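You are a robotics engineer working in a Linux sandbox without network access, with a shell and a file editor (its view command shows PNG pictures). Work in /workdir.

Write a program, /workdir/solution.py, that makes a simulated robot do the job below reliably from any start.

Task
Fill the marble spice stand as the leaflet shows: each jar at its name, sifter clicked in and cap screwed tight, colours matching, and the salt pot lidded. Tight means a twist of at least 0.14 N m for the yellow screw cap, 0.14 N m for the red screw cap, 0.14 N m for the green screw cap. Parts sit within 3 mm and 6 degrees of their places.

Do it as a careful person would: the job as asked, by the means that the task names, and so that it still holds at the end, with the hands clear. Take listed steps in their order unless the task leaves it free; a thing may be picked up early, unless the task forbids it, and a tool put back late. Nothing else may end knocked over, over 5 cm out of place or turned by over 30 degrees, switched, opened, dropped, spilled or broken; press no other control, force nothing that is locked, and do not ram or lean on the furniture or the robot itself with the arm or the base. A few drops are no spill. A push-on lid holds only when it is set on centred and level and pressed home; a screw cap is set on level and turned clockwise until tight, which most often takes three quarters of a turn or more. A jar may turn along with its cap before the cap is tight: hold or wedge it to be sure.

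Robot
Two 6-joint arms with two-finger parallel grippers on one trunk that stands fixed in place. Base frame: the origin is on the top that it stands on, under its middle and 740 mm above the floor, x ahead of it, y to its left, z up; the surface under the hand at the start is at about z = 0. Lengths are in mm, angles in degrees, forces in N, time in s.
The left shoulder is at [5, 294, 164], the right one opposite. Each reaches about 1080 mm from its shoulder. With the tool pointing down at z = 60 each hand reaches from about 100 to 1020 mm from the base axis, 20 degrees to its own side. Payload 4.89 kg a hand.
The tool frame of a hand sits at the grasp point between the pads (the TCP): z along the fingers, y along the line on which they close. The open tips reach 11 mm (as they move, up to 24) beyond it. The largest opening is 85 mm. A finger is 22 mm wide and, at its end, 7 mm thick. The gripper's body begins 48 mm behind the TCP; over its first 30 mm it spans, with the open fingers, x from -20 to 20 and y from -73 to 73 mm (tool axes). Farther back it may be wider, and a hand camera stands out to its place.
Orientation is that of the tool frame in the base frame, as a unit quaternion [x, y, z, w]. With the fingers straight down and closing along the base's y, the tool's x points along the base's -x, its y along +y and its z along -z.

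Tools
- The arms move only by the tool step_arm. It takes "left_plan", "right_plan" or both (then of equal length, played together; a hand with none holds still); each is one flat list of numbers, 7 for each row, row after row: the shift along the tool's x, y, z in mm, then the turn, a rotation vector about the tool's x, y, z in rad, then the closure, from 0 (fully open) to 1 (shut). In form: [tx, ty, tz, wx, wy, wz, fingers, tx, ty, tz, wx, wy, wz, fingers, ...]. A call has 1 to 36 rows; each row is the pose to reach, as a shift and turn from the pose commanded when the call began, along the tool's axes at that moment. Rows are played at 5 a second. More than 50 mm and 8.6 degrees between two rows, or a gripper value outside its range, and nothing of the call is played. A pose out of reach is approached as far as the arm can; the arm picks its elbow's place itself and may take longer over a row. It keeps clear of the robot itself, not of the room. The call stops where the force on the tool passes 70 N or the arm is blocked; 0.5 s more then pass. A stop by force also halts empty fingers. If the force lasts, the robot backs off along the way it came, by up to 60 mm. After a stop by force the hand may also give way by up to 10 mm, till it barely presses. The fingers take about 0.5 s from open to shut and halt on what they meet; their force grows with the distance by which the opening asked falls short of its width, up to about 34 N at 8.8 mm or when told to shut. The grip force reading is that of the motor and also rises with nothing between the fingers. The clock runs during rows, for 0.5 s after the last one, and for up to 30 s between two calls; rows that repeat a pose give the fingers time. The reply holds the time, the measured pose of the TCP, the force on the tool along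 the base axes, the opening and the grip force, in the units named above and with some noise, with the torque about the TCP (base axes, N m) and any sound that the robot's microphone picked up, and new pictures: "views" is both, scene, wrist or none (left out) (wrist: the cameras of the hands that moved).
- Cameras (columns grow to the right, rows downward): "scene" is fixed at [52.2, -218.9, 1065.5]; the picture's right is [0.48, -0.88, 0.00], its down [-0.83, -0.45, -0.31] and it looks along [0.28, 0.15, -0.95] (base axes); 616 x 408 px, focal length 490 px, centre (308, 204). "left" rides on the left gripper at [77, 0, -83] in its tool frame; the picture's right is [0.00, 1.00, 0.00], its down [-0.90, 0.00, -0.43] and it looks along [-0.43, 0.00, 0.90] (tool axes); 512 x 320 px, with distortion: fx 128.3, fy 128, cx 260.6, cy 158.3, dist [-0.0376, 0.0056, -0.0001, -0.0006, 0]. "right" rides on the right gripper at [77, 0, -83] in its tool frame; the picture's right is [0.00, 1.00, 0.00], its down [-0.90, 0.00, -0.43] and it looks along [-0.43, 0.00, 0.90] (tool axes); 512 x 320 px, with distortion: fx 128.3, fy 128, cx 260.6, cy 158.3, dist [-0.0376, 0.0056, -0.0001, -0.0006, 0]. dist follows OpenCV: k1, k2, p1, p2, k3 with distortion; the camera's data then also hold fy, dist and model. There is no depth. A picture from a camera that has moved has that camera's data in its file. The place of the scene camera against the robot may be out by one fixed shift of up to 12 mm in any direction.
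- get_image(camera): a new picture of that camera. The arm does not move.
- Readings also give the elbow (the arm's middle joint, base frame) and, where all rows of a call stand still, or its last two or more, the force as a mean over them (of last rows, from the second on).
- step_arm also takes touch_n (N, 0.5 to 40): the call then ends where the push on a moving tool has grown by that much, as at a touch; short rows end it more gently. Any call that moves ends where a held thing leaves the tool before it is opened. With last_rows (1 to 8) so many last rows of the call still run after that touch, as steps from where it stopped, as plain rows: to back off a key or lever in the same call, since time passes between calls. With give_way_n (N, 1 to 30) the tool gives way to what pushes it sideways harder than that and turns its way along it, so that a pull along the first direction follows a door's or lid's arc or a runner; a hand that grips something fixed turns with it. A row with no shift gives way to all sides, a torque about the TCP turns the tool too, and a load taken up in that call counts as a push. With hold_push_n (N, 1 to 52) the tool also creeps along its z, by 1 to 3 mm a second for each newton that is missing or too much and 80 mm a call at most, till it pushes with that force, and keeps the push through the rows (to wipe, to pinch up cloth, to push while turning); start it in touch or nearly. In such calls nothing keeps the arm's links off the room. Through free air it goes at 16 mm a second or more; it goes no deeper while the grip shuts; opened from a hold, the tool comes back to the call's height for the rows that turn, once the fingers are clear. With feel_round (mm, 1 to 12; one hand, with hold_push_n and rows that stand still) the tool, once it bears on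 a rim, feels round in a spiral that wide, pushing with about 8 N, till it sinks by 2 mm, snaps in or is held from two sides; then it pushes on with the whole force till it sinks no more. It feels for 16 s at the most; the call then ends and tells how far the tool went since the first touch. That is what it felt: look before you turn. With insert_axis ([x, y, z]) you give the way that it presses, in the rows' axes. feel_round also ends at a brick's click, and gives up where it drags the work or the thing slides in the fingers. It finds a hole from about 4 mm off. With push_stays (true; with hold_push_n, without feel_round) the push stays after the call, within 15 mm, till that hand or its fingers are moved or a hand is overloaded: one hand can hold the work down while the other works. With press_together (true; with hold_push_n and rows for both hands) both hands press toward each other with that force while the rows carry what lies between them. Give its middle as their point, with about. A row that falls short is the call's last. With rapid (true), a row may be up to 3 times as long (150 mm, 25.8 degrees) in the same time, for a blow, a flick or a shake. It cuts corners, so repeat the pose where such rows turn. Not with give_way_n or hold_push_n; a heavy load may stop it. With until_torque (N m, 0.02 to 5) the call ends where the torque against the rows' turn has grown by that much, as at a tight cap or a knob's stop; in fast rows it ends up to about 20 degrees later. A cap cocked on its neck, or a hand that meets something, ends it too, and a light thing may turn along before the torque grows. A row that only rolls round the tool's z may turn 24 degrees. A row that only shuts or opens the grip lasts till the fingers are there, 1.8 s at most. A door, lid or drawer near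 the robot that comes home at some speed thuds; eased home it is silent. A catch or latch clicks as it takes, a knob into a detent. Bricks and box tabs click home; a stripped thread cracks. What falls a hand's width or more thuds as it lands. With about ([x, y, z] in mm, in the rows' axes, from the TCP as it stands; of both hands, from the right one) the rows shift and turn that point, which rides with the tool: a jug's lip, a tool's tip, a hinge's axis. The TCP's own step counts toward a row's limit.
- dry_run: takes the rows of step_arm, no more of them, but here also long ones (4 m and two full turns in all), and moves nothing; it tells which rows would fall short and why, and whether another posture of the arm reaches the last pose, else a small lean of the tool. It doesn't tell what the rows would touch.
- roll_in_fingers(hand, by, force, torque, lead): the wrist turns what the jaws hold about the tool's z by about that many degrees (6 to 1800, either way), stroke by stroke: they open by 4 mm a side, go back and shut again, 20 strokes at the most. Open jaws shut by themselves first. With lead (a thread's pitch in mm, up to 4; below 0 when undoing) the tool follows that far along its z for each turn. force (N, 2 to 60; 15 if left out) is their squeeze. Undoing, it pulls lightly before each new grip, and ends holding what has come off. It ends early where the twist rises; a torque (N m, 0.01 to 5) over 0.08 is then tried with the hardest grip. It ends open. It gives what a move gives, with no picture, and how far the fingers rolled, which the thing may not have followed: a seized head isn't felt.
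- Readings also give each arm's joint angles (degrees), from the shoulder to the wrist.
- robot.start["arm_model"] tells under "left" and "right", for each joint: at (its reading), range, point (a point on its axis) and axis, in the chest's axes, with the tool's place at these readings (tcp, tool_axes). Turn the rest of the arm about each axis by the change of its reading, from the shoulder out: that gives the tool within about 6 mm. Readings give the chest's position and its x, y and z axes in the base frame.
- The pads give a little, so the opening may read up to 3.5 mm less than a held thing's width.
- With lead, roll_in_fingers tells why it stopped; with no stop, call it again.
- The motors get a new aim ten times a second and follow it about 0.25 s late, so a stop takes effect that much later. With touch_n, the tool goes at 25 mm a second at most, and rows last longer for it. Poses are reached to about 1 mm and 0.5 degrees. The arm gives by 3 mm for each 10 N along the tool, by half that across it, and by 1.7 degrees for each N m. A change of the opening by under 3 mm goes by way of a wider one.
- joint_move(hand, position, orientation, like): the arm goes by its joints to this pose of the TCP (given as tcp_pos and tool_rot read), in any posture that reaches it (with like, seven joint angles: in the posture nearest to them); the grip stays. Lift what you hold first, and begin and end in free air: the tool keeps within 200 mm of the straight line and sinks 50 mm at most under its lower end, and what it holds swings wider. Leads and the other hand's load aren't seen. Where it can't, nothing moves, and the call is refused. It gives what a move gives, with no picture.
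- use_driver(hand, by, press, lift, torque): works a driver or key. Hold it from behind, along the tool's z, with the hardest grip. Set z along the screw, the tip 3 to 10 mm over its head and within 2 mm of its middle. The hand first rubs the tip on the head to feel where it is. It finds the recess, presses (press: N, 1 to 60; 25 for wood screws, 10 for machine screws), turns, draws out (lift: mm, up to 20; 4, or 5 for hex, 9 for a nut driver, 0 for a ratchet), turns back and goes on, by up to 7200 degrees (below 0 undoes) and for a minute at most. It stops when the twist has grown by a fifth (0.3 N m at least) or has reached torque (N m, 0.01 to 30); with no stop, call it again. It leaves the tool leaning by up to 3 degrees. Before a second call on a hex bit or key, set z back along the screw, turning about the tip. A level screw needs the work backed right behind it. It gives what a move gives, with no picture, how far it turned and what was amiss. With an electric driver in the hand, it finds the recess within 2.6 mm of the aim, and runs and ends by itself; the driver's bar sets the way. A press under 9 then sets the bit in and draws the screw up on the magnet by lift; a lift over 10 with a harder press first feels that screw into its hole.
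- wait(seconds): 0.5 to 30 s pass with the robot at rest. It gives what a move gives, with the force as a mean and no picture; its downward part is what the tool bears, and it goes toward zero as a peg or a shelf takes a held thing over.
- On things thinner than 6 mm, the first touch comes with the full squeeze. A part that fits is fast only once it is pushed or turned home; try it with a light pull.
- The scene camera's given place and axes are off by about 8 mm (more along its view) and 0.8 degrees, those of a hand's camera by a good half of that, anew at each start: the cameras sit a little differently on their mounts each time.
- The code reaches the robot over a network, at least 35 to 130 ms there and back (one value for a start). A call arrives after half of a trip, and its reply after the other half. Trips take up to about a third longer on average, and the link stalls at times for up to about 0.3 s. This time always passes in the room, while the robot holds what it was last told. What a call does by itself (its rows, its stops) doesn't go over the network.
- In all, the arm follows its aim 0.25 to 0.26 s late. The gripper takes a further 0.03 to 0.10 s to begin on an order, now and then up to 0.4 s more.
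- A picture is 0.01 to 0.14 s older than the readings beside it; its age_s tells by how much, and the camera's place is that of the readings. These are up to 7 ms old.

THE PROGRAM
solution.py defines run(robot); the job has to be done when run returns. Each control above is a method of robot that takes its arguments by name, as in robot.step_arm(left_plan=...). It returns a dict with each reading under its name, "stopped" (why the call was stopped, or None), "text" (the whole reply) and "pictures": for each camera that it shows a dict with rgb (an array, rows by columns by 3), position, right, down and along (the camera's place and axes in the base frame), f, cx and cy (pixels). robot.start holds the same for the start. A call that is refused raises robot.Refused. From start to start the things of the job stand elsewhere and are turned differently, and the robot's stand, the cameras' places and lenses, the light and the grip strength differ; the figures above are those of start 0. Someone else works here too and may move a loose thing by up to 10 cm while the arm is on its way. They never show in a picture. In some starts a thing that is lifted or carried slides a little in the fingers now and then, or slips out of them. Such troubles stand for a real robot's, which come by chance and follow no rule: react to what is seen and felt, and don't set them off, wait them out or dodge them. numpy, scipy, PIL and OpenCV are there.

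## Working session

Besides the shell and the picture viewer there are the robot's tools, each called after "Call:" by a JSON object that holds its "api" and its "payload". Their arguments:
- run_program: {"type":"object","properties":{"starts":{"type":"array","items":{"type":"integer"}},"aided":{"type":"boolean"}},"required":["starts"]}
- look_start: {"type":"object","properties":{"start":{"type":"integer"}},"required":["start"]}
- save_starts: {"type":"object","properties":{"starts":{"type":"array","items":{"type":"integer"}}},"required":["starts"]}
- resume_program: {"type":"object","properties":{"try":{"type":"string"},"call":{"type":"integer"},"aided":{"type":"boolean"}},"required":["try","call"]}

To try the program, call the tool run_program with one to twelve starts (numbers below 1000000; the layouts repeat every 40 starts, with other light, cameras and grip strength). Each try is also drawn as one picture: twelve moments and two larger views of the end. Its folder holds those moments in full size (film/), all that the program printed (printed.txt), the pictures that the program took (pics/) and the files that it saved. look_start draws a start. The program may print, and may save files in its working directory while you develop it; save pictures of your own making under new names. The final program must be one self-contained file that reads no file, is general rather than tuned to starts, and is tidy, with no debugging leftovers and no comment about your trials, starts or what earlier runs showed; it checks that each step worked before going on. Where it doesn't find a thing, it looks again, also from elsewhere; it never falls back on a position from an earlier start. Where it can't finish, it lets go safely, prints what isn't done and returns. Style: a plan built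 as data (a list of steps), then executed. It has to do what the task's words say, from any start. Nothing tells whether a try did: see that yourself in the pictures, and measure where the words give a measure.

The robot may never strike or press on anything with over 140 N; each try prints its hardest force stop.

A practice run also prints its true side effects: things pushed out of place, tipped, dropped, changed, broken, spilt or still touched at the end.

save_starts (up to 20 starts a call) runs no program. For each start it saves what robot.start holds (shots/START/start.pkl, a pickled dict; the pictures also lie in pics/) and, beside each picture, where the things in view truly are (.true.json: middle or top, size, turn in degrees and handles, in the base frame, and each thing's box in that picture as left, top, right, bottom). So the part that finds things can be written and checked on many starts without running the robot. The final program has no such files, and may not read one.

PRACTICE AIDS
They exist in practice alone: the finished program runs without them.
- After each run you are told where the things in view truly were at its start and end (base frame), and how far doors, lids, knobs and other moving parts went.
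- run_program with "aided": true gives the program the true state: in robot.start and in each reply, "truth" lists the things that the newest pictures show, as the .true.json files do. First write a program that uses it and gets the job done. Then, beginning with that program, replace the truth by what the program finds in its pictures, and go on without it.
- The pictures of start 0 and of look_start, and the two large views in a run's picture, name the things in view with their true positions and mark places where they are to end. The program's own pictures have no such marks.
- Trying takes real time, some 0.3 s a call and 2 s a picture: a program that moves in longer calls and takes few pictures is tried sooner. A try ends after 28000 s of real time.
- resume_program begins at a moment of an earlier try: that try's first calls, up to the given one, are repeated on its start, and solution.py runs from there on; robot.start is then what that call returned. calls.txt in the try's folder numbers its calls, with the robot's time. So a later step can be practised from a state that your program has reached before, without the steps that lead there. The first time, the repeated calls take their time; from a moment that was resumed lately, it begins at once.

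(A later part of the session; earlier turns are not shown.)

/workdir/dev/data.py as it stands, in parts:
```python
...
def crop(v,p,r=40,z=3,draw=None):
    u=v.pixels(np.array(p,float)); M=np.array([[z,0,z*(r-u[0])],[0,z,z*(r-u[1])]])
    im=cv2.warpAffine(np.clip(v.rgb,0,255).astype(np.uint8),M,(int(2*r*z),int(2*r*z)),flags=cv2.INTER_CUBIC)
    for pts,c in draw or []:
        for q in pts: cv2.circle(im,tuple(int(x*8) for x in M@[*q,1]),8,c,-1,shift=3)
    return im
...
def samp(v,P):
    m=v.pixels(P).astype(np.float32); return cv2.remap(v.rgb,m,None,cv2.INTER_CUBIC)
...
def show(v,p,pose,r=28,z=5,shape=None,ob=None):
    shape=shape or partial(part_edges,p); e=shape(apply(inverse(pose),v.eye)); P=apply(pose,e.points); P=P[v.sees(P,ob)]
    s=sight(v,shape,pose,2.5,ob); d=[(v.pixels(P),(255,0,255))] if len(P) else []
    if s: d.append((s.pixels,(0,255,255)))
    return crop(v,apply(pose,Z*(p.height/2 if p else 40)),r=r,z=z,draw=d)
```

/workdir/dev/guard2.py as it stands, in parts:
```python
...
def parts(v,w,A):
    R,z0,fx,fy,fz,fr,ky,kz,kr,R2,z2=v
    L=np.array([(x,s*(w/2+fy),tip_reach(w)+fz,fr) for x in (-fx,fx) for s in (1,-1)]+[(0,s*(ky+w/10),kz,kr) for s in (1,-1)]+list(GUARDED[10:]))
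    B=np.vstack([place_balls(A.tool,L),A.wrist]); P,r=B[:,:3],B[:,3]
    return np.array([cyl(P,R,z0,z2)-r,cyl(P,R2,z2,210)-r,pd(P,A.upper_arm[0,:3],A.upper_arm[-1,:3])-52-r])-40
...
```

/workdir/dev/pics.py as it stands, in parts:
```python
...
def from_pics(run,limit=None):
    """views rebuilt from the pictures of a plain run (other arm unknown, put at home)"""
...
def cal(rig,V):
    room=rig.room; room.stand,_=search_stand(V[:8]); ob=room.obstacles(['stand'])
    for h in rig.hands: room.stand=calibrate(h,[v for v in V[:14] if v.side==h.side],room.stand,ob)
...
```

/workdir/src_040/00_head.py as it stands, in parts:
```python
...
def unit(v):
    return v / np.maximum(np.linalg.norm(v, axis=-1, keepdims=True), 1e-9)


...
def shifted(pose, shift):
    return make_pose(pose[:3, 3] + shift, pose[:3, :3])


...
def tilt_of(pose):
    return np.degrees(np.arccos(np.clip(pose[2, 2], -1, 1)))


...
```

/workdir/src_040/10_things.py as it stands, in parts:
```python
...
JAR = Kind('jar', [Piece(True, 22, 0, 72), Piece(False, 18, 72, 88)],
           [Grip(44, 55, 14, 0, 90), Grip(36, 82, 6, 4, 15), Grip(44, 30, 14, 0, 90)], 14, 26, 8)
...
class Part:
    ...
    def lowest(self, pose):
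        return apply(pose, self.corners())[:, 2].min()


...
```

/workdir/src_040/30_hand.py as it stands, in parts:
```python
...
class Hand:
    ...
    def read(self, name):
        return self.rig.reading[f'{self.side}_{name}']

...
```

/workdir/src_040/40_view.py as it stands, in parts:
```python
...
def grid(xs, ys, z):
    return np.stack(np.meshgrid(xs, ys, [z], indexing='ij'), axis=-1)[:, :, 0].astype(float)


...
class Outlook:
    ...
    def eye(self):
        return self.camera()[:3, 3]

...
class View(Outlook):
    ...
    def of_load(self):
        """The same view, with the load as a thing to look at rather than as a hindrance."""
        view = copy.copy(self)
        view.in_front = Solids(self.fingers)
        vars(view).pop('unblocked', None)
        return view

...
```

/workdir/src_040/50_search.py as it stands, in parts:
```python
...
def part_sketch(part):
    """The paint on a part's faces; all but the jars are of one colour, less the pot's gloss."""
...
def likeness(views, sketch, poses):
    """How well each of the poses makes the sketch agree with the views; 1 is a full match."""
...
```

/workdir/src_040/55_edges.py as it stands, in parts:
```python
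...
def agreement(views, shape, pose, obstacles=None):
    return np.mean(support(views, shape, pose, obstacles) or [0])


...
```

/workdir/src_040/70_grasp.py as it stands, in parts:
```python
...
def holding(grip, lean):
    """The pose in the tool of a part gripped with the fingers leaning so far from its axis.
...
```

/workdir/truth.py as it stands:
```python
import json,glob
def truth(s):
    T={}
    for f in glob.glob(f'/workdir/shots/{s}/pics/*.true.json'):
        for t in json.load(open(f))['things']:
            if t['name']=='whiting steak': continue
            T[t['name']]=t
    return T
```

Call:
{"api": "run_program", "payload": {"starts": [459,460,461,462,463,464,465,466,467,468,469,470]}}

```text
start 459: the program ran to its end; ended at 894 s after 482 calls; force stops 0; side effects: none; picture: runs/040_start459/film.png
truly, at the start (base frame, mm): marble spice stand middle [317.0, 62.0, 20.0], turned -87.0 degrees; square turmeric jar middle [162.0, 171.0, 44.0], turned 41.0 degrees; square paprika jar middle [348.0, 407.0, 52.0], turned -97.0 degrees; square parsley jar middle [63.0, 221.0, 44.0], turned 132.0 degrees; salt pot middle [334.0, 324.0, 36.0], turned -169.0 degrees; salt pot lid middle [389.0, -198.0, 22.0], turned 54.0 degrees; yellow sifter middle [20.0, -181.0, 5.0], turned -149.0 degrees; yellow screw cap middle [303.0, -252.0, 18.0], turned 126.0 degrees; red screw cap middle [290.0, -153.0, 18.0], turned 90.0 degrees; green sifter middle [162.0, -34.0, 5.0], turned 52.0 degrees; green screw cap middle [229.0, -217.0, 18.0], turned -22.0 degrees; spice stand leaflet middle [556.0, 87.0, 133.0], turned -90.0 degrees; grey cap board middle [290.0, -223.0, 4.0], turned -90.0 degrees; beige jar board middle [292.0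, 363.0, 4.0], turned -91.0 degrees; whiting steak middle [542.0, 509.0, 17.0], turned -84.0 degrees
truly, at the end (base frame, mm): marble spice stand middle [317.0, 62.0, 20.0], turned -87.0 degrees; square turmeric jar middle [312.0, 174.0, 58.0], turned 91.0 degrees; square paprika jar middle [316.0, 99.0, 58.0], turned -178.0 degrees; square parsley jar middle [319.0, 24.0, 58.0], turned -178.0 degrees; salt pot middle [324.0, -49.0, 42.0], turned 149.0 degrees; salt pot lid middle [323.0, -50.0, 75.0], turned 70.0 degrees; yellow screw cap middle [312.0, 174.0, 100.0], turned -34.0 degrees; red screw cap middle [316.0, 99.0, 100.0], turned -73.0 degrees; green screw cap middle [319.0, 24.0, 100.0], turned 168.0 degrees; whiting steak middle [542.0, 509.0, 17.0], turned -84.0 degrees; beige jar board middle [292.0, 363.0, 4.0], turned -91.0 degrees; whiting steak middle [542.0, 573.0, 17.0], turned 95.0 degrees; whiting steak middle [597.0, 571.0, 17.0], turned -98.0 degrees; whiting dish middle [570.0, 572.0, 6.0], turned -90.0 degrees; whiting steak middle [541.0, 633.0, 17.0], turned -102.0 degrees; grey cap board middle [290.0, -223.0, 4.0], turned -90.0 degrees
turmeric jar: the turmeric jar has left the fingers
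The spice stand is filled.

start 460: the program ran to its end; ended at 881 s after 487 calls; force stops 0; side effects: none; picture: runs/040_start460/film.png
truly, at the start (base frame, mm): marble spice stand middle [280.0, 14.0, 20.0], turned 163.0 degrees; square turmeric jar middle [226.0, 162.0, 44.0], turned -5.0 degrees; square paprika jar middle [355.0, 308.0, 52.0], turned -111.0 degrees; square parsley jar middle [238.0, 381.0, 52.0], turned -95.0 degrees; salt pot middle [454.0, 265.0, 28.0], turned -178.0 degrees; salt pot lid middle [349.0, -244.0, 22.0], turned -81.0 degrees; yellow sifter middle [150.0, -304.0, 13.0], turned 4.0 degrees; yellow screw cap middle [178.0, -442.0, 10.0], turned -153.0 degrees; red sifter middle [182.0, -352.0, 13.0], turned -81.0 degrees; red screw cap middle [277.0, -205.0, 18.0], turned 81.0 degrees; green sifter middle [238.0, -128.0, 5.0], turned 51.0 degrees; green screw cap middle [267.0, -274.0, 18.0], turned 81.0 degrees; spice stand leaflet middle [575.0, 10.0, 133.0], turned -91.0 degrees; whiting steak middle [542.0, 459.0, 17.0], turned -84.0 degrees; whiting steak middle [598.0, 461.0, 17.0], turned 98.0 degrees; beige jar board middle [281.0, 324.0, 4.0], turned -104.0 degrees
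truly, at the end (base frame, mm): marble spice stand middle [280.0, 14.0, 20.0], turned 163.0 degrees; square turmeric jar middle [388.0, -18.0, 58.0], turned 74.0 degrees; square paprika jar middle [316.0, 3.0, 58.0], turned -106.0 degrees; square parsley jar middle [244.0, 25.0, 58.0], turned 72.0 degrees; salt pot middle [171.0, 46.0, 42.0], turned 157.0 degrees; salt pot lid middle [171.0, 45.0, 75.0], turned 5.0 degrees; yellow screw cap middle [388.0, -18.0, 100.0], turned 93.0 degrees; red screw cap middle [316.0, 3.0, 100.0], turned -88.0 degrees; green screw cap middle [244.0, 25.0, 100.0], turned -64.0 degrees; whiting steak middle [542.0, 459.0, 17.0], turned -84.0 degrees; whiting steak middle [542.0, 523.0, 17.0], turned 95.0 degrees; whiting steak middle [598.0, 461.0, 17.0], turned 98.0 degrees; whiting steak middle [597.0, 521.0, 17.0], turned -98.0 degrees; whiting dish middle [570.0, 522.0, 6.0], turned -90.0 degrees; whiting steak middle [541.0, 583.0, 17.0], turned -102.0 degrees; beige jar board middle [281.0, 324.0, 4.0], turned -104.0 degrees
The spice stand is filled.

start 461: the program ran to its end; ended at 1045 s after 539 calls; force stops 0; side effects: none; picture: runs/040_start461/film.png
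truly, at the start (base frame, mm): marble spice stand middle [283.0, -87.0, 20.0], turned 46.0 degrees; square turmeric jar middle [254.0, 168.0, 52.0], turned 169.0 degrees; square paprika jar middle [419.0, 265.0, 52.0], turned -132.0 degrees; square parsley jar middle [154.0, 254.0, 22.0], turned 86.0 degrees; salt pot middle [460.0, 174.0, 32.0], turned -17.0 degrees; salt pot lid middle [424.0, -388.0, 22.0], turned -131.0 degrees; yellow sifter middle [267.0, -349.0, 13.0], turned 20.0 degrees; yellow screw cap middle [298.0, -447.0, 18.0], turned 108.0 degrees; red sifter middle [209.0, -520.0, 5.0], turned -92.0 degrees; red screw cap middle [332.0, -272.0, 18.0], turned -169.0 degrees; green sifter middle [195.0, -287.0, 10.0], turned -67.0 degrees; green screw cap middle [331.0, -374.0, 18.0], turned 95.0 degrees; spice stand leaflet middle [609.0, -56.0, 133.0], turned -93.0 degrees; whiting steak middle [592.0, 359.0, 17.0], turned -84.0 degrees; whiting steak middle [648.0, 362.0, 17.0], turned 98.0 degrees; checked tea towel middle [146.0, -938.0, 2.0]
truly, at the end (base frame, mm): marble spice stand middle [283.0, -87.0, 20.0], turned 46.0 degrees; square turmeric jar middle [204.0, -167.0, 58.0], turned 134.0 degrees; square paprika jar middle [256.0, -113.0, 58.0], turned 135.0 degrees; square parsley jar middle [309.0, -60.0, 58.0], turned -135.0 degrees; salt pot middle [362.0, -5.0, 42.0], turned -68.0 degrees; salt pot lid middle [362.0, -6.0, 75.0], turned -82.0 degrees; yellow screw cap middle [204.0, -167.0, 100.0], turned -5.0 degrees; red screw cap middle [256.0, -113.0, 100.0], turned 47.0 degrees; green screw cap middle [309.0, -60.0, 100.0], turned -28.0 degrees; grey cap board middle [331.0, -374.0, 4.0], turned -85.0 degrees; whiting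 steak middle [592.0, 424.0, 17.0], turned 95.0 degrees; whiting steak middle [592.0, 359.0, 17.0], turned -84.0 degrees; whiting steak middle [591.0, 483.0, 17.0], turned -102.0 degrees; whiting dish middle [620.0, 422.0, 6.0], turned -90.0 degrees; whiting steak middle [647.0, 421.0, 17.0], turned -98.0 degrees; whiting steak middle [648.0, 362.0, 17.0], turned 98.0 degrees
The spice stand is filled.

start 462: the program ran to its end; ended at 949 s after 471 calls; force stops 0; side effects: none; picture: runs/040_start462/film.png
truly, at the start (base frame, mm): marble spice stand middle [221.0, 55.0, 20.0], turned -176.0 degrees; square turmeric jar middle [283.0, 232.0, 52.0], turned 83.0 degrees; square paprika jar middle [581.0, 341.0, 44.0], turned 152.0 degrees; square parsley jar middle [255.0, 341.0, 52.0], turned -161.0 degrees; salt pot middle [458.0, 256.0, 31.0], turned -126.0 degrees; salt pot lid middle [459.0, -207.0, 18.0], turned -3.0 degrees; yellow sifter middle [253.0, -309.0, 13.0], turned 7.0 degrees; yellow screw cap middle [339.0, -355.0, 18.0], turned 95.0 degrees; red sifter middle [261.0, -361.0, 13.0], turned 95.0 degrees; red screw cap middle [306.0, -213.0, 18.0], turned -10.0 degrees; green sifter middle [240.0, -109.0, 5.0], turned 13.0 degrees; green screw cap middle [333.0, -285.0, 18.0], turned 95.0 degrees; spice stand leaflet middle [620.0, -2.0, 133.0], turned -87.0 degrees; grey cap board middle [333.0, -285.0, 4.0], turned -85.0 degrees; beige jar board middle [328.0, 319.0, 4.0], turned -92.0 degrees; whiting steak middle [592.0, 459.0, 17.0], turned -84.0 degrees
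truly, at the end (base frame, mm): marble spice stand middle [221.0, 54.0, 20.0], turned -176.0 degrees; square turmeric jar middle [334.0, 62.0, 58.0], turned 4.0 degrees; square paprika jar middle [259.0, 57.0, 58.0], turned -178.0 degrees; square parsley jar middle [184.0, 51.0, 58.0], turned -176.0 degrees; salt pot middle [110.0, 46.0, 42.0], turned 145.0 degrees; salt pot lid middle [110.0, 46.0, 75.0], turned -2.0 degrees; yellow screw cap middle [334.0, 62.0, 100.0], turned -78.0 degrees; red screw cap middle [259.0, 57.0, 100.0], turned -167.0 degrees; green screw cap middle [184.0, 51.0, 100.0], turned -55.0 degrees; whiting steak middle [592.0, 459.0, 17.0], turned -84.0 degrees; beige jar board middle [328.0, 319.0, 4.0], turned -92.0 degrees; whiting steak middle [592.0, 523.0, 17.0], turned 95.0 degrees; grey cap board middle [332.0, -285.0, 4.0], turned -85.0 degrees; whiting steak middle [648.0, 461.0, 17.0], turned 98.0 degrees; whiting dish middle [620.0, 522.0, 6.0], turned -90.0 degrees; whiting steak middle [647.0, 521.0, 17.0], turned -98.0 degrees
The spice stand is filled.

start 463: the program ran to its end; ended at 914 s after 474 calls; force stops 0; side effects: none; picture: runs/040_start463/film.png
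truly, at the start (base frame, mm): marble spice stand middle [354.0, -82.0, 20.0], turned 146.0 degrees; square turmeric jar middle [264.0, 203.0, 52.0], turned -27.0 degrees; square paprika jar middle [496.0, 188.0, 44.0], turned 119.0 degrees; square parsley jar middle [181.0, 367.0, 44.0], turned 136.0 degrees; salt pot middle [418.0, 130.0, 36.0], turned 11.0 degrees; salt pot lid middle [447.0, -434.0, 22.0], turned 57.0 degrees; yellow sifter middle [276.0, -375.0, 13.0], turned 87.0 degrees; yellow screw cap middle [350.0, -523.0, 10.0], turned -63.0 degrees; red sifter middle [225.0, -441.0, 11.0], turned 99.0 degrees; red screw cap middle [381.0, -317.0, 18.0], turned 10.0 degrees; green sifter middle [305.0, -238.0, 5.0], turned -102.0 degrees; green screw cap middle [354.0, -379.0, 18.0], turned 87.0 degrees; spice stand leaflet middle [625.0, -103.0, 133.0], turned -89.0 degrees; grey cap board middle [354.0, -379.0, 4.0], turned -93.0 degrees; beige jar board middle [340.0, 202.0, 4.0], turned -90.0 degrees
truly, at the end (base frame, mm): marble spice stand middle [354.0, -82.0, 20.0], turned 146.0 degrees; square turmeric jar middle [448.0, -144.0, 58.0], turned -35.0 degrees; square paprika jar middle [386.0, -102.0, 58.0], turned 147.0 degrees; square parsley jar middle [323.0, -61.0, 58.0], turned 54.0 degrees; salt pot middle [260.0, -20.0, 42.0], turned -7.0 degrees; salt pot lid middle [259.0, -20.0, 75.0], turned 154.0 degrees; yellow screw cap middle [448.0, -144.0, 100.0], turned -138.0 degrees; red screw cap middle [386.0, -102.0, 100.0], turned -149.0 degrees; green screw cap middle [323.0, -61.0, 100.0], turned -64.0 degrees; grey cap board middle [354.0, -379.0, 4.0], turned -93.0 degrees; whiting steak middle [592.0, 423.0, 17.0], turned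 95.0 degrees; whiting steak middle [592.0, 359.0, 17.0], turned -84.0 degrees; whiting steak middle [591.0, 483.0, 17.0], turned -102.0 degrees; whiting dish middle [620.0, 422.0, 6.0], turned -90.0 degrees; whiting steak middle [647.0, 421.0, 17.0], turned -98.0 degrees; whiting steak middle [648.0, 361.0, 17.0], turned 98.0 degrees
parsley jar: something stands on the spot that seemed free
something stands on the spot that seemed free
something stands on the spot that seemed free
The spice stand is filled.

start 464: the program ran to its end; ended at 986 s after 486 calls; force stops 0; side effects: none; picture: runs/040_start464/film.png
truly, at the start (base frame, mm): marble spice stand middle [229.0, 55.0, 20.0], turned 175.0 degrees; square turmeric jar middle [233.0, 334.0, 52.0], turned 86.0 degrees; square paprika jar middle [434.0, 416.0, 44.0], turned 58.0 degrees; square parsley jar middle [224.0, 416.0, 52.0], turned -153.0 degrees; salt pot middle [399.0, 189.0, 28.0], turned 153.0 degrees; salt pot lid middle [396.0, -169.0, 22.0], turned 51.0 degrees; yellow sifter middle [8.0, -100.0, 5.0], turned -84.0 degrees; yellow screw cap middle [225.0, -235.0, 18.0], turned -86.0 degrees; red sifter middle [181.0, -296.0, 12.0], turned -146.0 degrees; red screw cap middle [281.0, -55.0, 10.0], turned -11.0 degrees; green sifter middle [193.0, -46.0, 5.0], turned 119.0 degrees; green screw cap middle [304.0, -215.0, 18.0], turned 90.0 degrees; spice stand leaflet middle [575.0, 79.0, 133.0], turned -89.0 degrees; whiting steak middle [542.0, 509.0, 17.0], turned -84.0 degrees; whiting steak middle [598.0, 511.0, 17.0], turned 98.0 degrees; whiting steak middle [542.0, 573.0, 17.0], turned 95.0 degrees
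truly, at the end (base frame, mm): marble spice stand middle [229.0, 55.0, 20.0], turned 175.0 degrees; square turmeric jar middle [341.0, 45.0, 58.0], turned -5.0 degrees; square paprika jar middle [266.0, 52.0, 58.0], turned 85.0 degrees; square parsley jar middle [191.0, 59.0, 58.0], turned 84.0 degrees; salt pot middle [118.0, 65.0, 42.0], turned 37.0 degrees; salt pot lid middle [119.0, 65.0, 75.0], turned 47.0 degrees; yellow screw cap middle [341.0, 45.0, 100.0], turned 105.0 degrees; red screw cap middle [266.0, 52.0, 100.0], turned -175.0 degrees; green screw cap middle [191.0, 59.0, 100.0], turned -67.0 degrees; whiting steak middle [542.0, 509.0, 17.0], turned -84.0 degrees; whiting steak middle [598.0, 511.0, 17.0], turned 98.0 degrees; whiting steak middle [542.0, 573.0, 17.0], turned 95.0 degrees; beige jar board middle [269.0, 359.0, 4.0], turned -75.0 degrees; whiting steak middle [597.0, 571.0, 17.0], turned -98.0 degrees; whiting dish middle [570.0, 572.0, 6.0], turned -90.0 degrees; whiting steak middle [541.0, 633.0, 17.0], turned -102.0 degrees
yellow sifter: the yellow sifter is not where it was
The spice stand is filled.

start 465: the program ran to its end; ended at 970 s after 500 calls; force stops 0; side effects: none; picture: runs/040_start465/film.png
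truly, at the start (base frame, mm): marble spice stand middle [308.0, 28.0, 20.0], turned -90.0 degrees; square turmeric jar middle [209.0, 254.0, 52.0], turned 178.0 degrees; square paprika jar middle [376.0, 395.0, 52.0], turned 47.0 degrees; square parsley jar middle [244.0, 401.0, 52.0], turned -58.0 degrees; salt pot middle [414.0, 264.0, 36.0], turned 1.0 degrees; salt pot lid middle [426.0, -278.0, 19.0], turned -85.0 degrees; yellow sifter middle [218.0, -287.0, 13.0], turned 92.0 degrees; yellow screw cap middle [408.0, -391.0, 15.0], turned -179.0 degrees; red sifter middle [228.0, -350.0, 13.0], turned -162.0 degrees; red screw cap middle [314.0, -180.0, 18.0], turned 79.0 degrees; green sifter middle [216.0, -217.0, 13.0], turned 92.0 degrees; green screw cap middle [296.0, -284.0, 18.0], turned 92.0 degrees; spice stand leaflet middle [566.0, 46.0, 133.0], turned -94.0 degrees; whiting steak middle [598.0, 461.0, 17.0], turned 98.0 degrees; whiting steak middle [542.0, 459.0, 17.0], turned -84.0 degrees; grey cap board middle [296.0, -284.0, 4.0], turned -88.0 degrees
truly, at the end (base frame, mm): marble spice stand middle [308.0, 28.0, 20.0], turned -90.0 degrees; square turmeric jar middle [308.0, 141.0, 58.0], turned 179.0 degrees; square paprika jar middle [308.0, 66.0, 58.0], turned -2.0 degrees; square parsley jar middle [309.0, -9.0, 58.0], turned 179.0 degrees; salt pot middle [309.0, -85.0, 42.0], turned -35.0 degrees; salt pot lid middle [309.0, -85.0, 75.0], turned -61.0 degrees; yellow screw cap middle [308.0, 141.0, 100.0], turned 117.0 degrees; red screw cap middle [308.0, 66.0, 100.0], turned -113.0 degrees; green screw cap middle [309.0, -9.0, 100.0], turned -57.0 degrees; whiting steak middle [542.0, 459.0, 17.0], turned -84.0 degrees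; whiting steak middle [542.0, 523.0, 17.0], turned 95.0 degrees; whiting steak middle [598.0, 461.0, 17.0], turned 98.0 degrees; beige jar board middle [318.0, 309.0, 4.0], turned -93.0 degrees; whiting steak middle [597.0, 521.0, 17.0], turned -98.0 degrees; whiting dish middle [570.0, 522.0, 6.0], turned -90.0 degrees; whiting steak middle [541.0, 583.0, 17.0], turned -102.0 degrees
The spice stand is filled.

start 466: the program ran to its end; ended at 901 s after 468 calls; force stops 0; side effects: none; picture: runs/040_start466/film.png
truly, at the start (base frame, mm): marble spice stand middle [343.0, -35.0, 20.0], turned -173.0 degrees; square turmeric jar middle [295.0, 202.0, 52.0], turned 112.0 degrees; square paprika jar middle [501.0, 384.0, 22.0], turned -179.0 degrees; square parsley jar middle [133.0, 303.0, 44.0], turned 131.0 degrees; salt pot middle [439.0, 262.0, 36.0], turned -108.0 degrees; salt pot lid middle [526.0, -326.0, 14.0], turned -4.0 degrees; yellow sifter middle [264.0, -265.0, 13.0], turned 70.0 degrees; yellow screw cap middle [340.0, -453.0, 16.0], turned -60.0 degrees; red sifter middle [193.0, -358.0, 13.0], turned 15.0 degrees; red screw cap middle [332.0, -260.0, 18.0], turned 79.0 degrees; green sifter middle [272.0, -173.0, 5.0], turned 152.0 degrees; green screw cap middle [319.0, -328.0, 18.0], turned 79.0 degrees; spice stand leaflet middle [622.0, -36.0, 133.0], turned -92.0 degrees; grey cap board middle [319.0, -328.0, 4.0], turned -101.0 degrees; beige jar board middle [357.0, 255.0, 4.0], turned -67.0 degrees
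truly, at the end (base frame, mm): marble spice stand middle [343.0, -35.0, 20.0], turned -173.0 degrees; square turmeric jar middle [454.0, -21.0, 58.0], turned 97.0 degrees; square paprika jar middle [380.0, -30.0, 58.0], turned -172.0 degrees; square parsley jar middle [306.0, -40.0, 58.0], turned 96.0 degrees; salt pot middle [231.0, -48.0, 42.0], turned -107.0 degrees; salt pot lid middle [232.0, -48.0, 75.0], turned 35.0 degrees; yellow screw cap middle [454.0, -21.0, 100.0], turned 109.0 degrees; red screw cap middle [380.0, -30.0, 100.0], turned -78.0 degrees; green screw cap middle [306.0, -40.0, 100.0], turned -89.0 degrees; whiting steak middle [592.0, 409.0, 17.0], turned -84.0 degrees; whiting steak middle [592.0, 473.0, 17.0], turned 95.0 degrees; grey cap board middle [319.0, -328.0, 4.0], turned -101.0 degrees; whiting steak middle [591.0, 533.0, 17.0], turned -102.0 degrees; beige jar board middle [357.0, 255.0, 4.0], turned -67.0 degrees; whiting dish middle [620.0, 472.0, 6.0], turned -90.0 degrees; whiting steak middle [648.0, 411.0, 17.0], turned 98.0 degrees
The spice stand is filled.

start 467: the program ran to its end; ended at 756 s after 402 calls; force stops 0; side effects: none; picture: runs/040_start467/film.png
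truly, at the start (base frame, mm): marble spice stand middle [355.0, 10.0, 20.0], turned 145.0 degrees; square turmeric jar middle [304.0, 233.0, 52.0], turned 13.0 degrees; square paprika jar middle [386.0, 409.0, 44.0], turned 59.0 degrees; square parsley jar middle [298.0, 309.0, 52.0], turned 180.0 degrees; salt pot middle [373.0, 236.0, 36.0], turned -79.0 degrees; salt pot lid middle [443.0, -314.0, 22.0], turned 90.0 degrees; yellow sifter middle [269.0, -253.0, 13.0], turned -86.0 degrees; yellow screw cap middle [365.0, -384.0, 18.0], turned 90.0 degrees; red sifter middle [154.0, -362.0, 5.0], turned -43.0 degrees; red screw cap middle [344.0, -226.0, 18.0], turned -76.0 degrees; green sifter middle [291.0, -153.0, 5.0], turned 140.0 degrees; green screw cap middle [365.0, -314.0, 18.0], turned 90.0 degrees; spice stand leaflet middle [624.0, -19.0, 133.0], turned -89.0 degrees; whiting steak middle [648.0, 411.0, 17.0], turned 98.0 degrees; whiting steak middle [592.0, 409.0, 17.0], turned -84.0 degrees; whiting steak middle [647.0, 471.0, 17.0], turned -98.0 degrees
truly, at the end (base frame, mm): marble spice stand middle [355.0, 10.0, 20.0], turned 144.0 degrees; square turmeric jar middle [446.0, -55.0, 58.0], turned -36.0 degrees; square paprika jar middle [385.0, -11.0, 58.0], turned 54.0 degrees; square parsley jar middle [324.0, 32.0, 58.0], turned -127.0 degrees; salt pot middle [263.0, 77.0, 42.0], turned -108.0 degrees; salt pot lid middle [263.0, 78.0, 75.0], turned 168.0 degrees; yellow screw cap middle [446.0, -55.0, 100.0], turned -105.0 degrees; red screw cap middle [385.0, -11.0, 100.0], turned 116.0 degrees; green screw cap middle [324.0, 32.0, 100.0], turned -47.0 degrees; whiting steak middle [592.0, 409.0, 17.0], turned -84.0 degrees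; whiting steak middle [592.0, 473.0, 17.0], turned 95.0 degrees; grey cap board middle [365.0, -314.0, 4.0], turned -90.0 degrees; whiting steak middle [591.0, 533.0, 17.0], turned -102.0 degrees; whiting dish middle [620.0, 472.0, 6.0], turned -90.0 degrees; whiting steak middle [648.0, 411.0, 17.0], turned 98.0 degrees; whiting steak middle [647.0, 471.0, 17.0], turned -98.0 degrees
The spice stand is filled.

start 468: the program ran to its end; ended at 836 s after 434 calls; force stops 0; side effects: none; picture: runs/040_start468/film.png
truly, at the start (base frame, mm): marble spice stand middle [263.0, -64.0, 20.0], turned 37.0 degrees; square turmeric jar middle [250.0, 159.0, 52.0], turned 52.0 degrees; square paprika jar middle [487.0, 278.0, 44.0], turned -11.0 degrees; square parsley jar middle [293.0, 290.0, 52.0], turned 154.0 degrees; salt pot middle [354.0, 156.0, 36.0], turned 14.0 degrees; salt pot lid middle [471.0, -357.0, 22.0], turned 48.0 degrees; yellow sifter middle [257.0, -390.0, 13.0], turned -136.0 degrees; yellow screw cap middle [365.0, -495.0, 18.0], turned 15.0 degrees; red sifter middle [296.0, -512.0, 11.0], turned -48.0 degrees; red screw cap middle [355.0, -319.0, 18.0], turned 96.0 degrees; green sifter middle [180.0, -242.0, 5.0], turned 148.0 degrees; green screw cap middle [362.0, -389.0, 18.0], turned 96.0 degrees; spice stand leaflet middle [620.0, -60.0, 133.0], turned -90.0 degrees; grey cap board middle [362.0, -389.0, 4.0], turned -84.0 degrees; beige jar board middle [332.0, 206.0, 4.0], turned -92.0 degrees; whiting steak middle [592.0, 359.0, 17.0], turned -84.0 degrees
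truly, at the end (base frame, mm): marble spice stand middle [263.0, -64.0, 20.0], turned 37.0 degrees; square turmeric jar middle [173.0, -131.0, 58.0], turned 37.0 degrees; square paprika jar middle [233.0, -87.0, 58.0], turned -145.0 degrees; square parsley jar middle [293.0, -42.0, 58.0], turned 126.0 degrees; salt pot middle [354.0, 3.0, 42.0], turned -54.0 degrees; salt pot lid middle [354.0, 3.0, 75.0], turned 84.0 degrees; yellow screw cap middle [173.0, -131.0, 100.0], turned -78.0 degrees; red screw cap middle [233.0, -87.0, 100.0], turned -37.0 degrees; green screw cap middle [293.0, -42.0, 100.0], turned -89.0 degrees; grey cap board middle [362.0, -389.0, 4.0], turned -84.0 degrees; whiting steak middle [592.0, 424.0, 17.0], turned 95.0 degrees; whiting steak middle [592.0, 359.0, 17.0], turned -84.0 degrees; whiting steak middle [591.0, 483.0, 17.0], turned -102.0 degrees; whiting dish middle [620.0, 422.0, 6.0], turned -90.0 degrees; whiting steak middle [647.0, 421.0, 17.0], turned -98.0 degrees; whiting steak middle [648.0, 362.0, 17.0], turned 98.0 degrees
The spice stand is filled.

start 469: the program ran to its end; ended at 1203 s after 770 calls; force stops 0; side effects: none; picture: runs/040_start469/film.png
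truly, at the start (base frame, mm): marble spice stand middle [255.0, -29.0, 20.0], turned 179.0 degrees; square turmeric jar middle [224.0, 216.0, 52.0], turned -132.0 degrees; square paprika jar middle [347.0, 277.0, 52.0], turned -17.0 degrees; square parsley jar middle [222.0, 352.0, 52.0], turned 54.0 degrees; salt pot middle [354.0, 208.0, 36.0], turned 86.0 degrees; salt pot lid middle [435.0, -290.0, 22.0], turned -25.0 degrees; yellow screw cap middle [340.0, -361.0, 18.0], turned 151.0 degrees; red sifter middle [244.0, -366.0, 13.0], turned -6.0 degrees; red screw cap middle [330.0, -171.0, 18.0], turned -104.0 degrees; green sifter middle [223.0, -215.0, 13.0], turned -46.0 degrees; green screw cap middle [339.0, -267.0, 18.0], turned 89.0 degrees; spice stand leaflet middle [599.0, 2.0, 133.0], turned -94.0 degrees; beige jar board middle [328.0, 299.0, 4.0], turned -86.0 degrees; grey cap board middle [339.0, -267.0, 4.0], turned -91.0 degrees; whiting steak middle [592.0, 459.0, 17.0], turned -84.0 degrees; whiting steak middle [648.0, 461.0, 17.0], turned 98.0 degrees
truly, at the end (base frame, mm): marble spice stand middle [255.0, -29.0, 20.0], turned 179.0 degrees; square turmeric jar middle [368.0, -30.0, 58.0], turned 179.0 degrees; square paprika jar middle [293.0, -30.0, 58.0], turned 89.0 degrees; square parsley jar middle [217.0, -27.0, 58.0], turned 0.0 degrees; salt pot middle [354.0, 208.0, 36.0], turned 86.0 degrees; salt pot lid middle [435.0, -290.0, 22.0], turned -25.0 degrees; yellow screw cap middle [340.0, -361.0, 18.0], turned 151.0 degrees; red sifter middle [293.0, -30.0, 100.0], turned 76.0 degrees; red screw cap middle [330.0, -171.0, 18.0], turned -104.0 degrees; green sifter middle [217.0, -27.0, 100.0], turned -24.0 degrees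; green screw cap middle [339.0, -267.0, 18.0], turned 89.0 degrees; whiting steak middle [592.0, 459.0, 17.0], turned -84.0 degrees; whiting steak middle [592.0, 523.0, 17.0], turned 95.0 degrees; beige jar board middle [328.0, 299.0, 4.0], turned -86.0 degrees; grey cap board middle [339.0, -267.0, 4.0], turned -91.0 degrees; whiting steak middle [648.0, 461.0, 17.0], turned 98.0 degrees
yellow sifter: the yellow sifter is not where it was
yellow sifter: the yellow sifter is not to be found
yellow sifter: the yellow sifter is not to be found
yellow sifter: the yellow sifter is not to be found
yellow sifter: the yellow sifter is not to be found
yellow sifter: the yellow sifter is not to be found
the later steps cannot be taken
Not done: yellow sifter, yellow cap, red cap, green cap, salt pot, salt pot lid

start 470: the program ran to its end; ended at 854 s after 458 calls; force stops 0; side effects: none; picture: runs/040_start470/film.png
truly, at the start (base frame, mm): marble spice stand middle [377.0, 32.0, 20.0], turned 130.0 degrees; square turmeric jar middle [266.0, 228.0, 52.0], turned -169.0 degrees; square paprika jar middle [372.0, 417.0, 52.0], turned -144.0 degrees; square parsley jar middle [191.0, 423.0, 44.0], turned 113.0 degrees; salt pot middle [466.0, 335.0, 32.0], turned 46.0 degrees; salt pot lid middle [417.0, -291.0, 22.0], turned -57.0 degrees; yellow sifter middle [229.0, -297.0, 13.0], turned -75.0 degrees; yellow screw cap middle [326.0, -358.0, 18.0], turned -140.0 degrees; red screw cap middle [350.0, -190.0, 18.0], turned -28.0 degrees; green sifter middle [167.0, -172.0, 5.0], turned -71.0 degrees; green screw cap middle [349.0, -287.0, 18.0], turned 86.0 degrees; spice stand leaflet middle [620.0, 22.0, 133.0], turned -90.0 degrees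; whiting steak middle [592.0, 459.0, 17.0], turned -84.0 degrees; beige jar board middle [333.0, 325.0, 4.0], turned -71.0 degrees; whiting steak middle [648.0, 461.0, 17.0], turned 98.0 degrees; whiting steak middle [592.0, 523.0, 17.0], turned 95.0 degrees
truly, at the end (base frame, mm): marble spice stand middle [377.0, 32.0, 20.0], turned 130.0 degrees; square turmeric jar middle [450.0, -54.0, 58.0], turned -140.0 degrees; square paprika jar middle [401.0, 3.0, 58.0], turned 129.0 degrees; square parsley jar middle [353.0, 61.0, 58.0], turned 40.0 degrees; salt pot middle [305.0, 118.0, 42.0], turned 27.0 degrees; salt pot lid middle [305.0, 118.0, 75.0], turned 16.0 degrees; yellow screw cap middle [450.0, -54.0, 100.0], turned 75.0 degrees; red screw cap middle [401.0, 3.0, 100.0], turned 168.0 degrees; green screw cap middle [353.0, 61.0, 100.0], turned -69.0 degrees; whiting steak middle [592.0, 459.0, 17.0], turned -84.0 degrees; beige jar board middle [333.0, 325.0, 4.0], turned -71.0 degrees; grey cap board middle [349.0, -287.0, 4.0], turned -94.0 degrees; whiting steak middle [592.0, 523.0, 17.0], turned 95.0 degrees; whiting steak middle [648.0, 461.0, 17.0], turned 98.0 degrees; whiting dish middle [620.0, 522.0, 6.0], turned -90.0 degrees; whiting steak middle [647.0, 521.0, 17.0], turned -98.0 degrees
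The spice stand is filled.
```

```bash
cd /workdir; cat dev/pics.py; ls runs/040_start469/pics | wc -l; python3 -c "
exec(open('truth.py').read())
t=truth(29); print(t['yellow sifter'] if 'yellow sifter' in t else t.keys())"; sed -n 1,3p runs/040_start463/calls.txt | cut -c1-200; grep -n "touch" runs/040_start463/calls.txt | head -14 | cut -c1-200
```

```text
exec(open('/workdir/dev/data.py').read())
import json
from PIL import Image
def from_pics(run,limit=None):
    """views rebuilt from the pictures of a plain run (other arm unknown, put at home)"""
    F=sorted(f for f in glob.glob(f'/workdir/runs/{run}/pics/*.png') if 'scene' not in f and '/000_' not in f)[:limit]
    def pic(f):
        p=json.load(open(f[:-3]+'json')); p={k:np.array(v) if isinstance(v,list) else v for k,v in p.items()}; p['rgb']=np.array(Image.open(f).convert('RGB')); return p
    st=pickle.load(open('/workdir/shots/0/start.pkl','rb')); st['pictures']={s:pic(f'/workdir/runs/{run}/pics/000_{s}.png') for s in('left','right')}
    r=Rep(st); rig=Rig(r); V=[]
    for h in rig.hands: r.put(h.side,next(h.perches()).tool)
    for f in F:
        p=pic(f); side=f.split('_')[-1][:-4]; h=getattr(rig,side)
        R=Rotation.from_matrix(np.c_[p['right'],p['down'],p['along']]@np.linalg.inv(CAMERA_AXES)).as_matrix()
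        r.put(side,make_pose(p['position']-R@CAMERA,R)); rig.reading.update(r.st); r.pic=p
        v=View(h); v.name=f.split('/')[-1]; V.append(v)
    return rig,V
def cal(rig,V):
    room=rig.room; room.stand,_=search_stand(V[:8]); ob=room.obstacles(['stand'])
    for h in rig.hands: room.stand=calibrate(h,[v for v in V[:14] if v.side==h.side],room.stand,ob)
def top(V,z=BOARD_TOP,f=None):
    P=grid(range(680,-20,-2),range(700,-700,-2),z)
    if f: return mosaic(V,P,f)
    return np.dstack([mosaic(V,P,lambda v:v.rgb[...,c]/v.counter_grey()[c]*90) for c in range(3)]).clip(0,255).astype(np.uint8)
def outline(im,pose,half,c):
    Q=apply(pose,[(a*half[0],b*half[1],0) for a,b in((1,1),(1,-1),(-1,-1),(-1,1))])
    cv2.polylines(im,[np.c_[(700-Q[:,1])/2,(680-Q[:,0])/2].astype(np.int32)],True,c,1)
646
{'name': 'yellow sifter', 'centre': [48.0, -294.0, 5.0], 'size': [36.0, 36.0, 10.0], 'yaw': -4.0, 'tilt': 0, 'foot_top_z': [0.0, 10.0]}
1 1.0 s step_arm
2 2.6 s step_arm
3 3.5 s step_arm
```

```bash
cd /workdir/dev && cat > /tmp/a.py <<'E'
exec(open('/workdir/dev/pics.py').read())
rig,V=from_pics('040_start469',90); cal(rig,V)
c=np.array([50,-350,5.])
near=[i for i,v in enumerate(V) if np.linalg.norm((v.eye-c)[:2])<220 and i>20]
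print([(i,V[i].name,V[i].eye.round().tolist()) for i in near][:16])
ims=[crop(V[i],c,r=70,z=2) for i in near[:12]]
while len(ims)%4: ims.append(ims[0]*0)
cv2.imwrite('/tmp/m.png',np.vstack([np.hstack(ims[k:k+4]) for k in range(0,len(ims),4)])[...,::-1])
E
python3 /tmp/a.py
```

```text
[(46, '183_right.png', [-57.0, -298.0, 216.0]), (47, '185_right.png', [143.0, -283.0, 212.0]), (48, '187_right.png', [126.0, -309.0, 214.0]), (49, '192_right.png', [43.0, -268.0, 158.0]), (50, '198_right.png', [-56.0, -298.0, 222.0]), (51, '200_right.png', [143.0, -280.0, 222.0]), (52, '202_right.png', [125.0, -310.0, 221.0]), (53, '204_right.png', [-55.0, -299.0, 225.0]), (54, '206_right.png', [143.0, -281.0, 219.0]), (55, '208_right.png', [125.0, -309.0, 224.0]), (56, '210_right.png', [-72.0, -372.0, 321.0]), (57, '213_right.png', [143.0, -311.0, 337.0]), (58, '215_right.png', [179.0, -270.0, 320.0]), (59, '217_right.png', [-54.0, -299.0, 222.0]), (60, '219_right.png', [142.0, -281.0, 222.0]), (61, '221_right.png', [125.0, -307.0, 222.0])]
```

View /tmp/m.png

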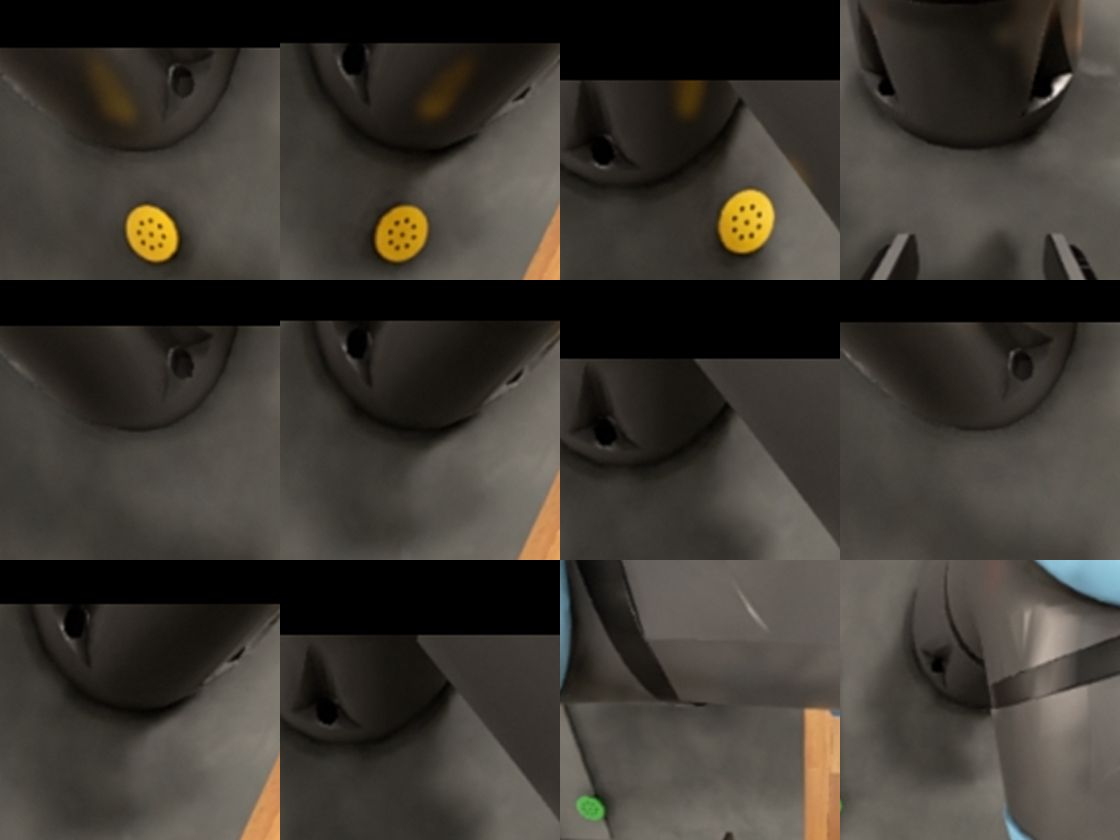

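```bash
cd /workdir/dev && cat > /tmp/a.py <<'E'
exec(open('/workdir/dev/pics.py').read())
rig,V=from_pics('040_start469',62); cal(rig,V)
P=grid(np.arange(200,-110,-1.),np.arange(-140,-450,-1.),5)
ims=[]
for i in (49,50,51):
    im=np.clip(samp(V[i],P),0,255).astype(np.uint8); cv2.circle(im,(294-140,200-48),100,(255,0,255),1); ims.append(im)
cv2.imwrite('/tmp/m.png',np.hstack(ims)[...,::-1])
E
python3 /tmp/a.py; cat moves.py | head -30; python3 moves.py 2>/dev/null | tail -50 | cut -c1-150
```

```text
import numpy as np,pickle,glob,sys
np.set_printoptions(precision=0,suppress=True,linewidth=200)
for f in sorted(glob.glob(f'runs/{sys.argv[1]}/data.pkl')):
    D=pickle.load(open(f,'rb')); last={}; held=set(); o=[]
    for i,d in enumerate(D):
        if d['load']: held.add(d['load'].replace(' cap',' screw cap'))
        for n,t in d['truth'].items():
            c=np.array(t['centre'])
            if n in last and np.linalg.norm(c-last[n])>8 and not any(n.endswith(h) for h in held) and 'steak' not in n: o.append(f'v{i} t{d["reading"]["t"]:.0f} {n} {last[n]}->{c} [{d["tag"].split("/")[-1]}]')
            last[n]=c
    print(f[5:16],*o[:3],sep=' | ')
```

View /tmp/m.png

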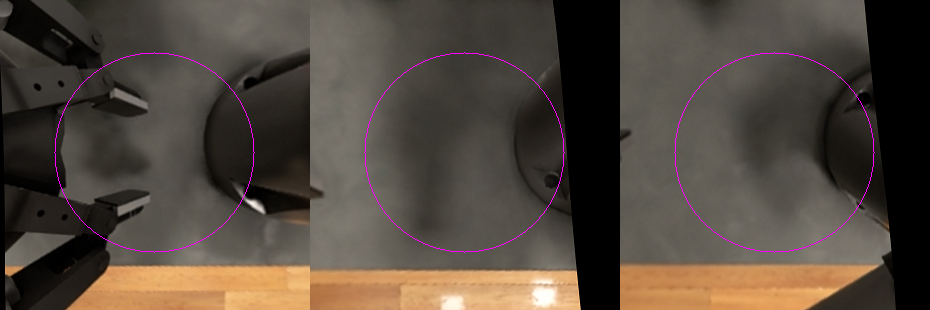

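```bash
cd /workdir; cd dev && cat > /tmp/a.py <<'E'
exec(open('/workdir/dev/pics.py').read())
rig,V=from_pics('040_start463',34)
print([(i,V[i].name,V[i].tool[:3,3].round().tolist(),round(180-tilt_of(V[i].tool))) for i in range(20,33)])
ims=[cv2.resize(np.clip(V[i].rgb,0,255).astype(np.uint8)[60:280,150:370],(300,300)) for i in range(22,30)]
cv2.imwrite('/tmp/m.png',np.vstack([np.hstack(ims[k:k+4]) for k in range(0,len(ims),4)])[...,::-1])
E
python3 /tmp/a.py
```

```text
[(20, '059_left.png', [290.0, 430.0, 131.0], 0), (21, '061_left.png', [214.0, 247.0, 132.0], 0), (22, '063_left.png', [167.0, 293.0, 134.0], 20), (23, '068_left.png', [208.0, 342.0, 118.0], 30), (24, '079_left.png', [208.0, 342.0, 184.0], 30), (25, '084_left.png', [345.0, 361.0, 185.0], 30), (26, '089_left.png', [344.0, 476.0, 184.0], 29), (27, '103_left.png', [495.0, 290.0, 141.0], 0), (28, '105_left.png', [397.0, 116.0, 139.0], 0), (29, '107_left.png', [376.0, 243.0, 141.0], 0), (30, '112_left.png', [369.0, 247.0, 132.0], 1), (31, '119_left.png', [369.0, 247.0, 184.0], 1), (32, '127_left.png', [529.0, 379.0, 140.0], 0)]
```

View /tmp/m.png

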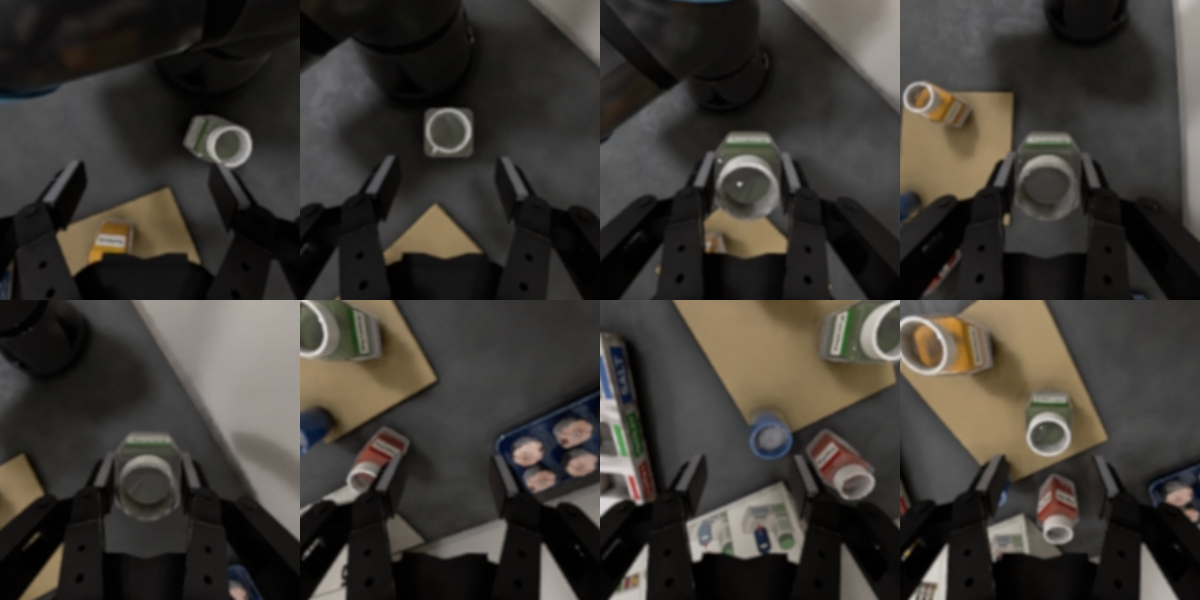

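```bash
cd /workdir/dev && cat > /tmp/a.py <<'E'
exec(open('/workdir/dev/pics.py').read())
rig,V=from_pics('040_start463',34); cal(rig,V); room=rig.room
part=room.parts['parsley jar']; grip=JAR.grips[0]; hand=rig.left; ims=[]
np.set_printoptions(linewidth=220)
for i in (24,25,26):
    v=V[i]
    h0=min((holding(grip,l) for l in (30,-30)),key=lambda h:tilt_of(v.tool@h))
    hand.load,hand.hold,hand.grip,hand.width=part,h0,grip,44
    rig.robot.put('left',v.tool); rig.reading.update(rig.robot.st)
    view=v.of_load()
    down = unit(-view.tool[2, :3] * [1, 0, 1])
    S=np.arange(-4,40,2); holds=np.array([shifted(h0, down * s) for s in S])
    alike = likeness([view], part_sketch(part), view.tool @ holds)
    agreed = np.array([agreement([view], partial(part_edges, part), pose) for pose in view.tool @ holds])
    print(S); print(alike.round(2)); print(agreed.round(2), part.lowest(v.tool@h0))
    ims.append(show(view,part,view.tool@h0,r=50,z=3))
cv2.imwrite('/tmp/m.png',np.hstack(ims)[...,::-1])
E
python3 /tmp/a.py; sed -n 76,100p ../runs/040_start463/calls.txt | tr '\n' ';'
```

```text
[-4 -2  0  2  4  6  8 10 12 14 16 18 20 22 24 26 28 30 32 34 36 38]
[-0.1  -0.09 -0.09 -0.09 -0.09 -0.08 -0.06 -0.05 -0.05 -0.05 -0.05 -0.05 -0.05 -0.04 -0.03 -0.01  0.    0.01  0.01  0.02  0.02  0.04]
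[0.2  0.27 0.3  0.2  0.25 0.27 0.17 0.23 0.22 0.15 0.17 0.18 0.15 0.15 0.2  0.2  0.13 0.15 0.13 0.12 0.1  0.08] 120.8529553346452
[-4 -2  0  2  4  6  8 10 12 14 16 18 20 22 24 26 28 30 32 34 36 38]
[-0.05 -0.05 -0.04 -0.03 -0.01 -0.01 -0.01 -0.02 -0.02 -0.02 -0.02 -0.01 -0.01 -0.01 -0.    0.    0.01  0.03  0.04  0.06  0.07  0.09]
[0.2  0.32 0.28 0.18 0.18 0.27 0.27 0.18 0.15 0.12 0.18 0.2  0.15 0.18 0.32 0.3  0.23 0.2  0.22 0.18 0.17 0.15] 121.63626649729969
[-4 -2  0  2  4  6  8 10 12 14 16 18 20 22 24 26 28 30 32 34 36 38]
[-0.07 -0.04 -0.01 -0.01 -0.   -0.01 -0.01 -0.01 -0.   -0.    0.    0.   -0.   -0.01 -0.   -0.    0.01  0.02  0.03  0.06  0.07  0.09]
[0.23 0.37 0.18 0.17 0.2  0.23 0.25 0.22 0.13 0.1  0.07 0.08 0.1  0.17 0.27 0.25 0.23 0.18 0.17 0.17 0.12 0.12] 120.61819554042133
76 157.1 s step_arm;77 164.7 s step_arm;78 168.9 s step_arm;79 170.2 s step_arm;80 172.2 s step_arm;81 174.6 s step_arm;82 177.3 s step_arm;83 179.4 s step_arm;84 179.5 s get_image;85 181.6 s step_arm;86 181.6 s get_image;87 183.7 s step_arm;88 183.8 s get_image;89 189.2 s step_arm;90 190.2 s step_arm;91 191.3 s step_arm;92 191.3 s get_image;93 192.4 s step_arm;94 195.6 s step_arm;95 196.6 s step_arm;96 197.9 s step_arm;97 200.1 s step_arm;98 200.2 s get_image;99 202.2 s step_arm;100 207.3 s step_arm;
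```

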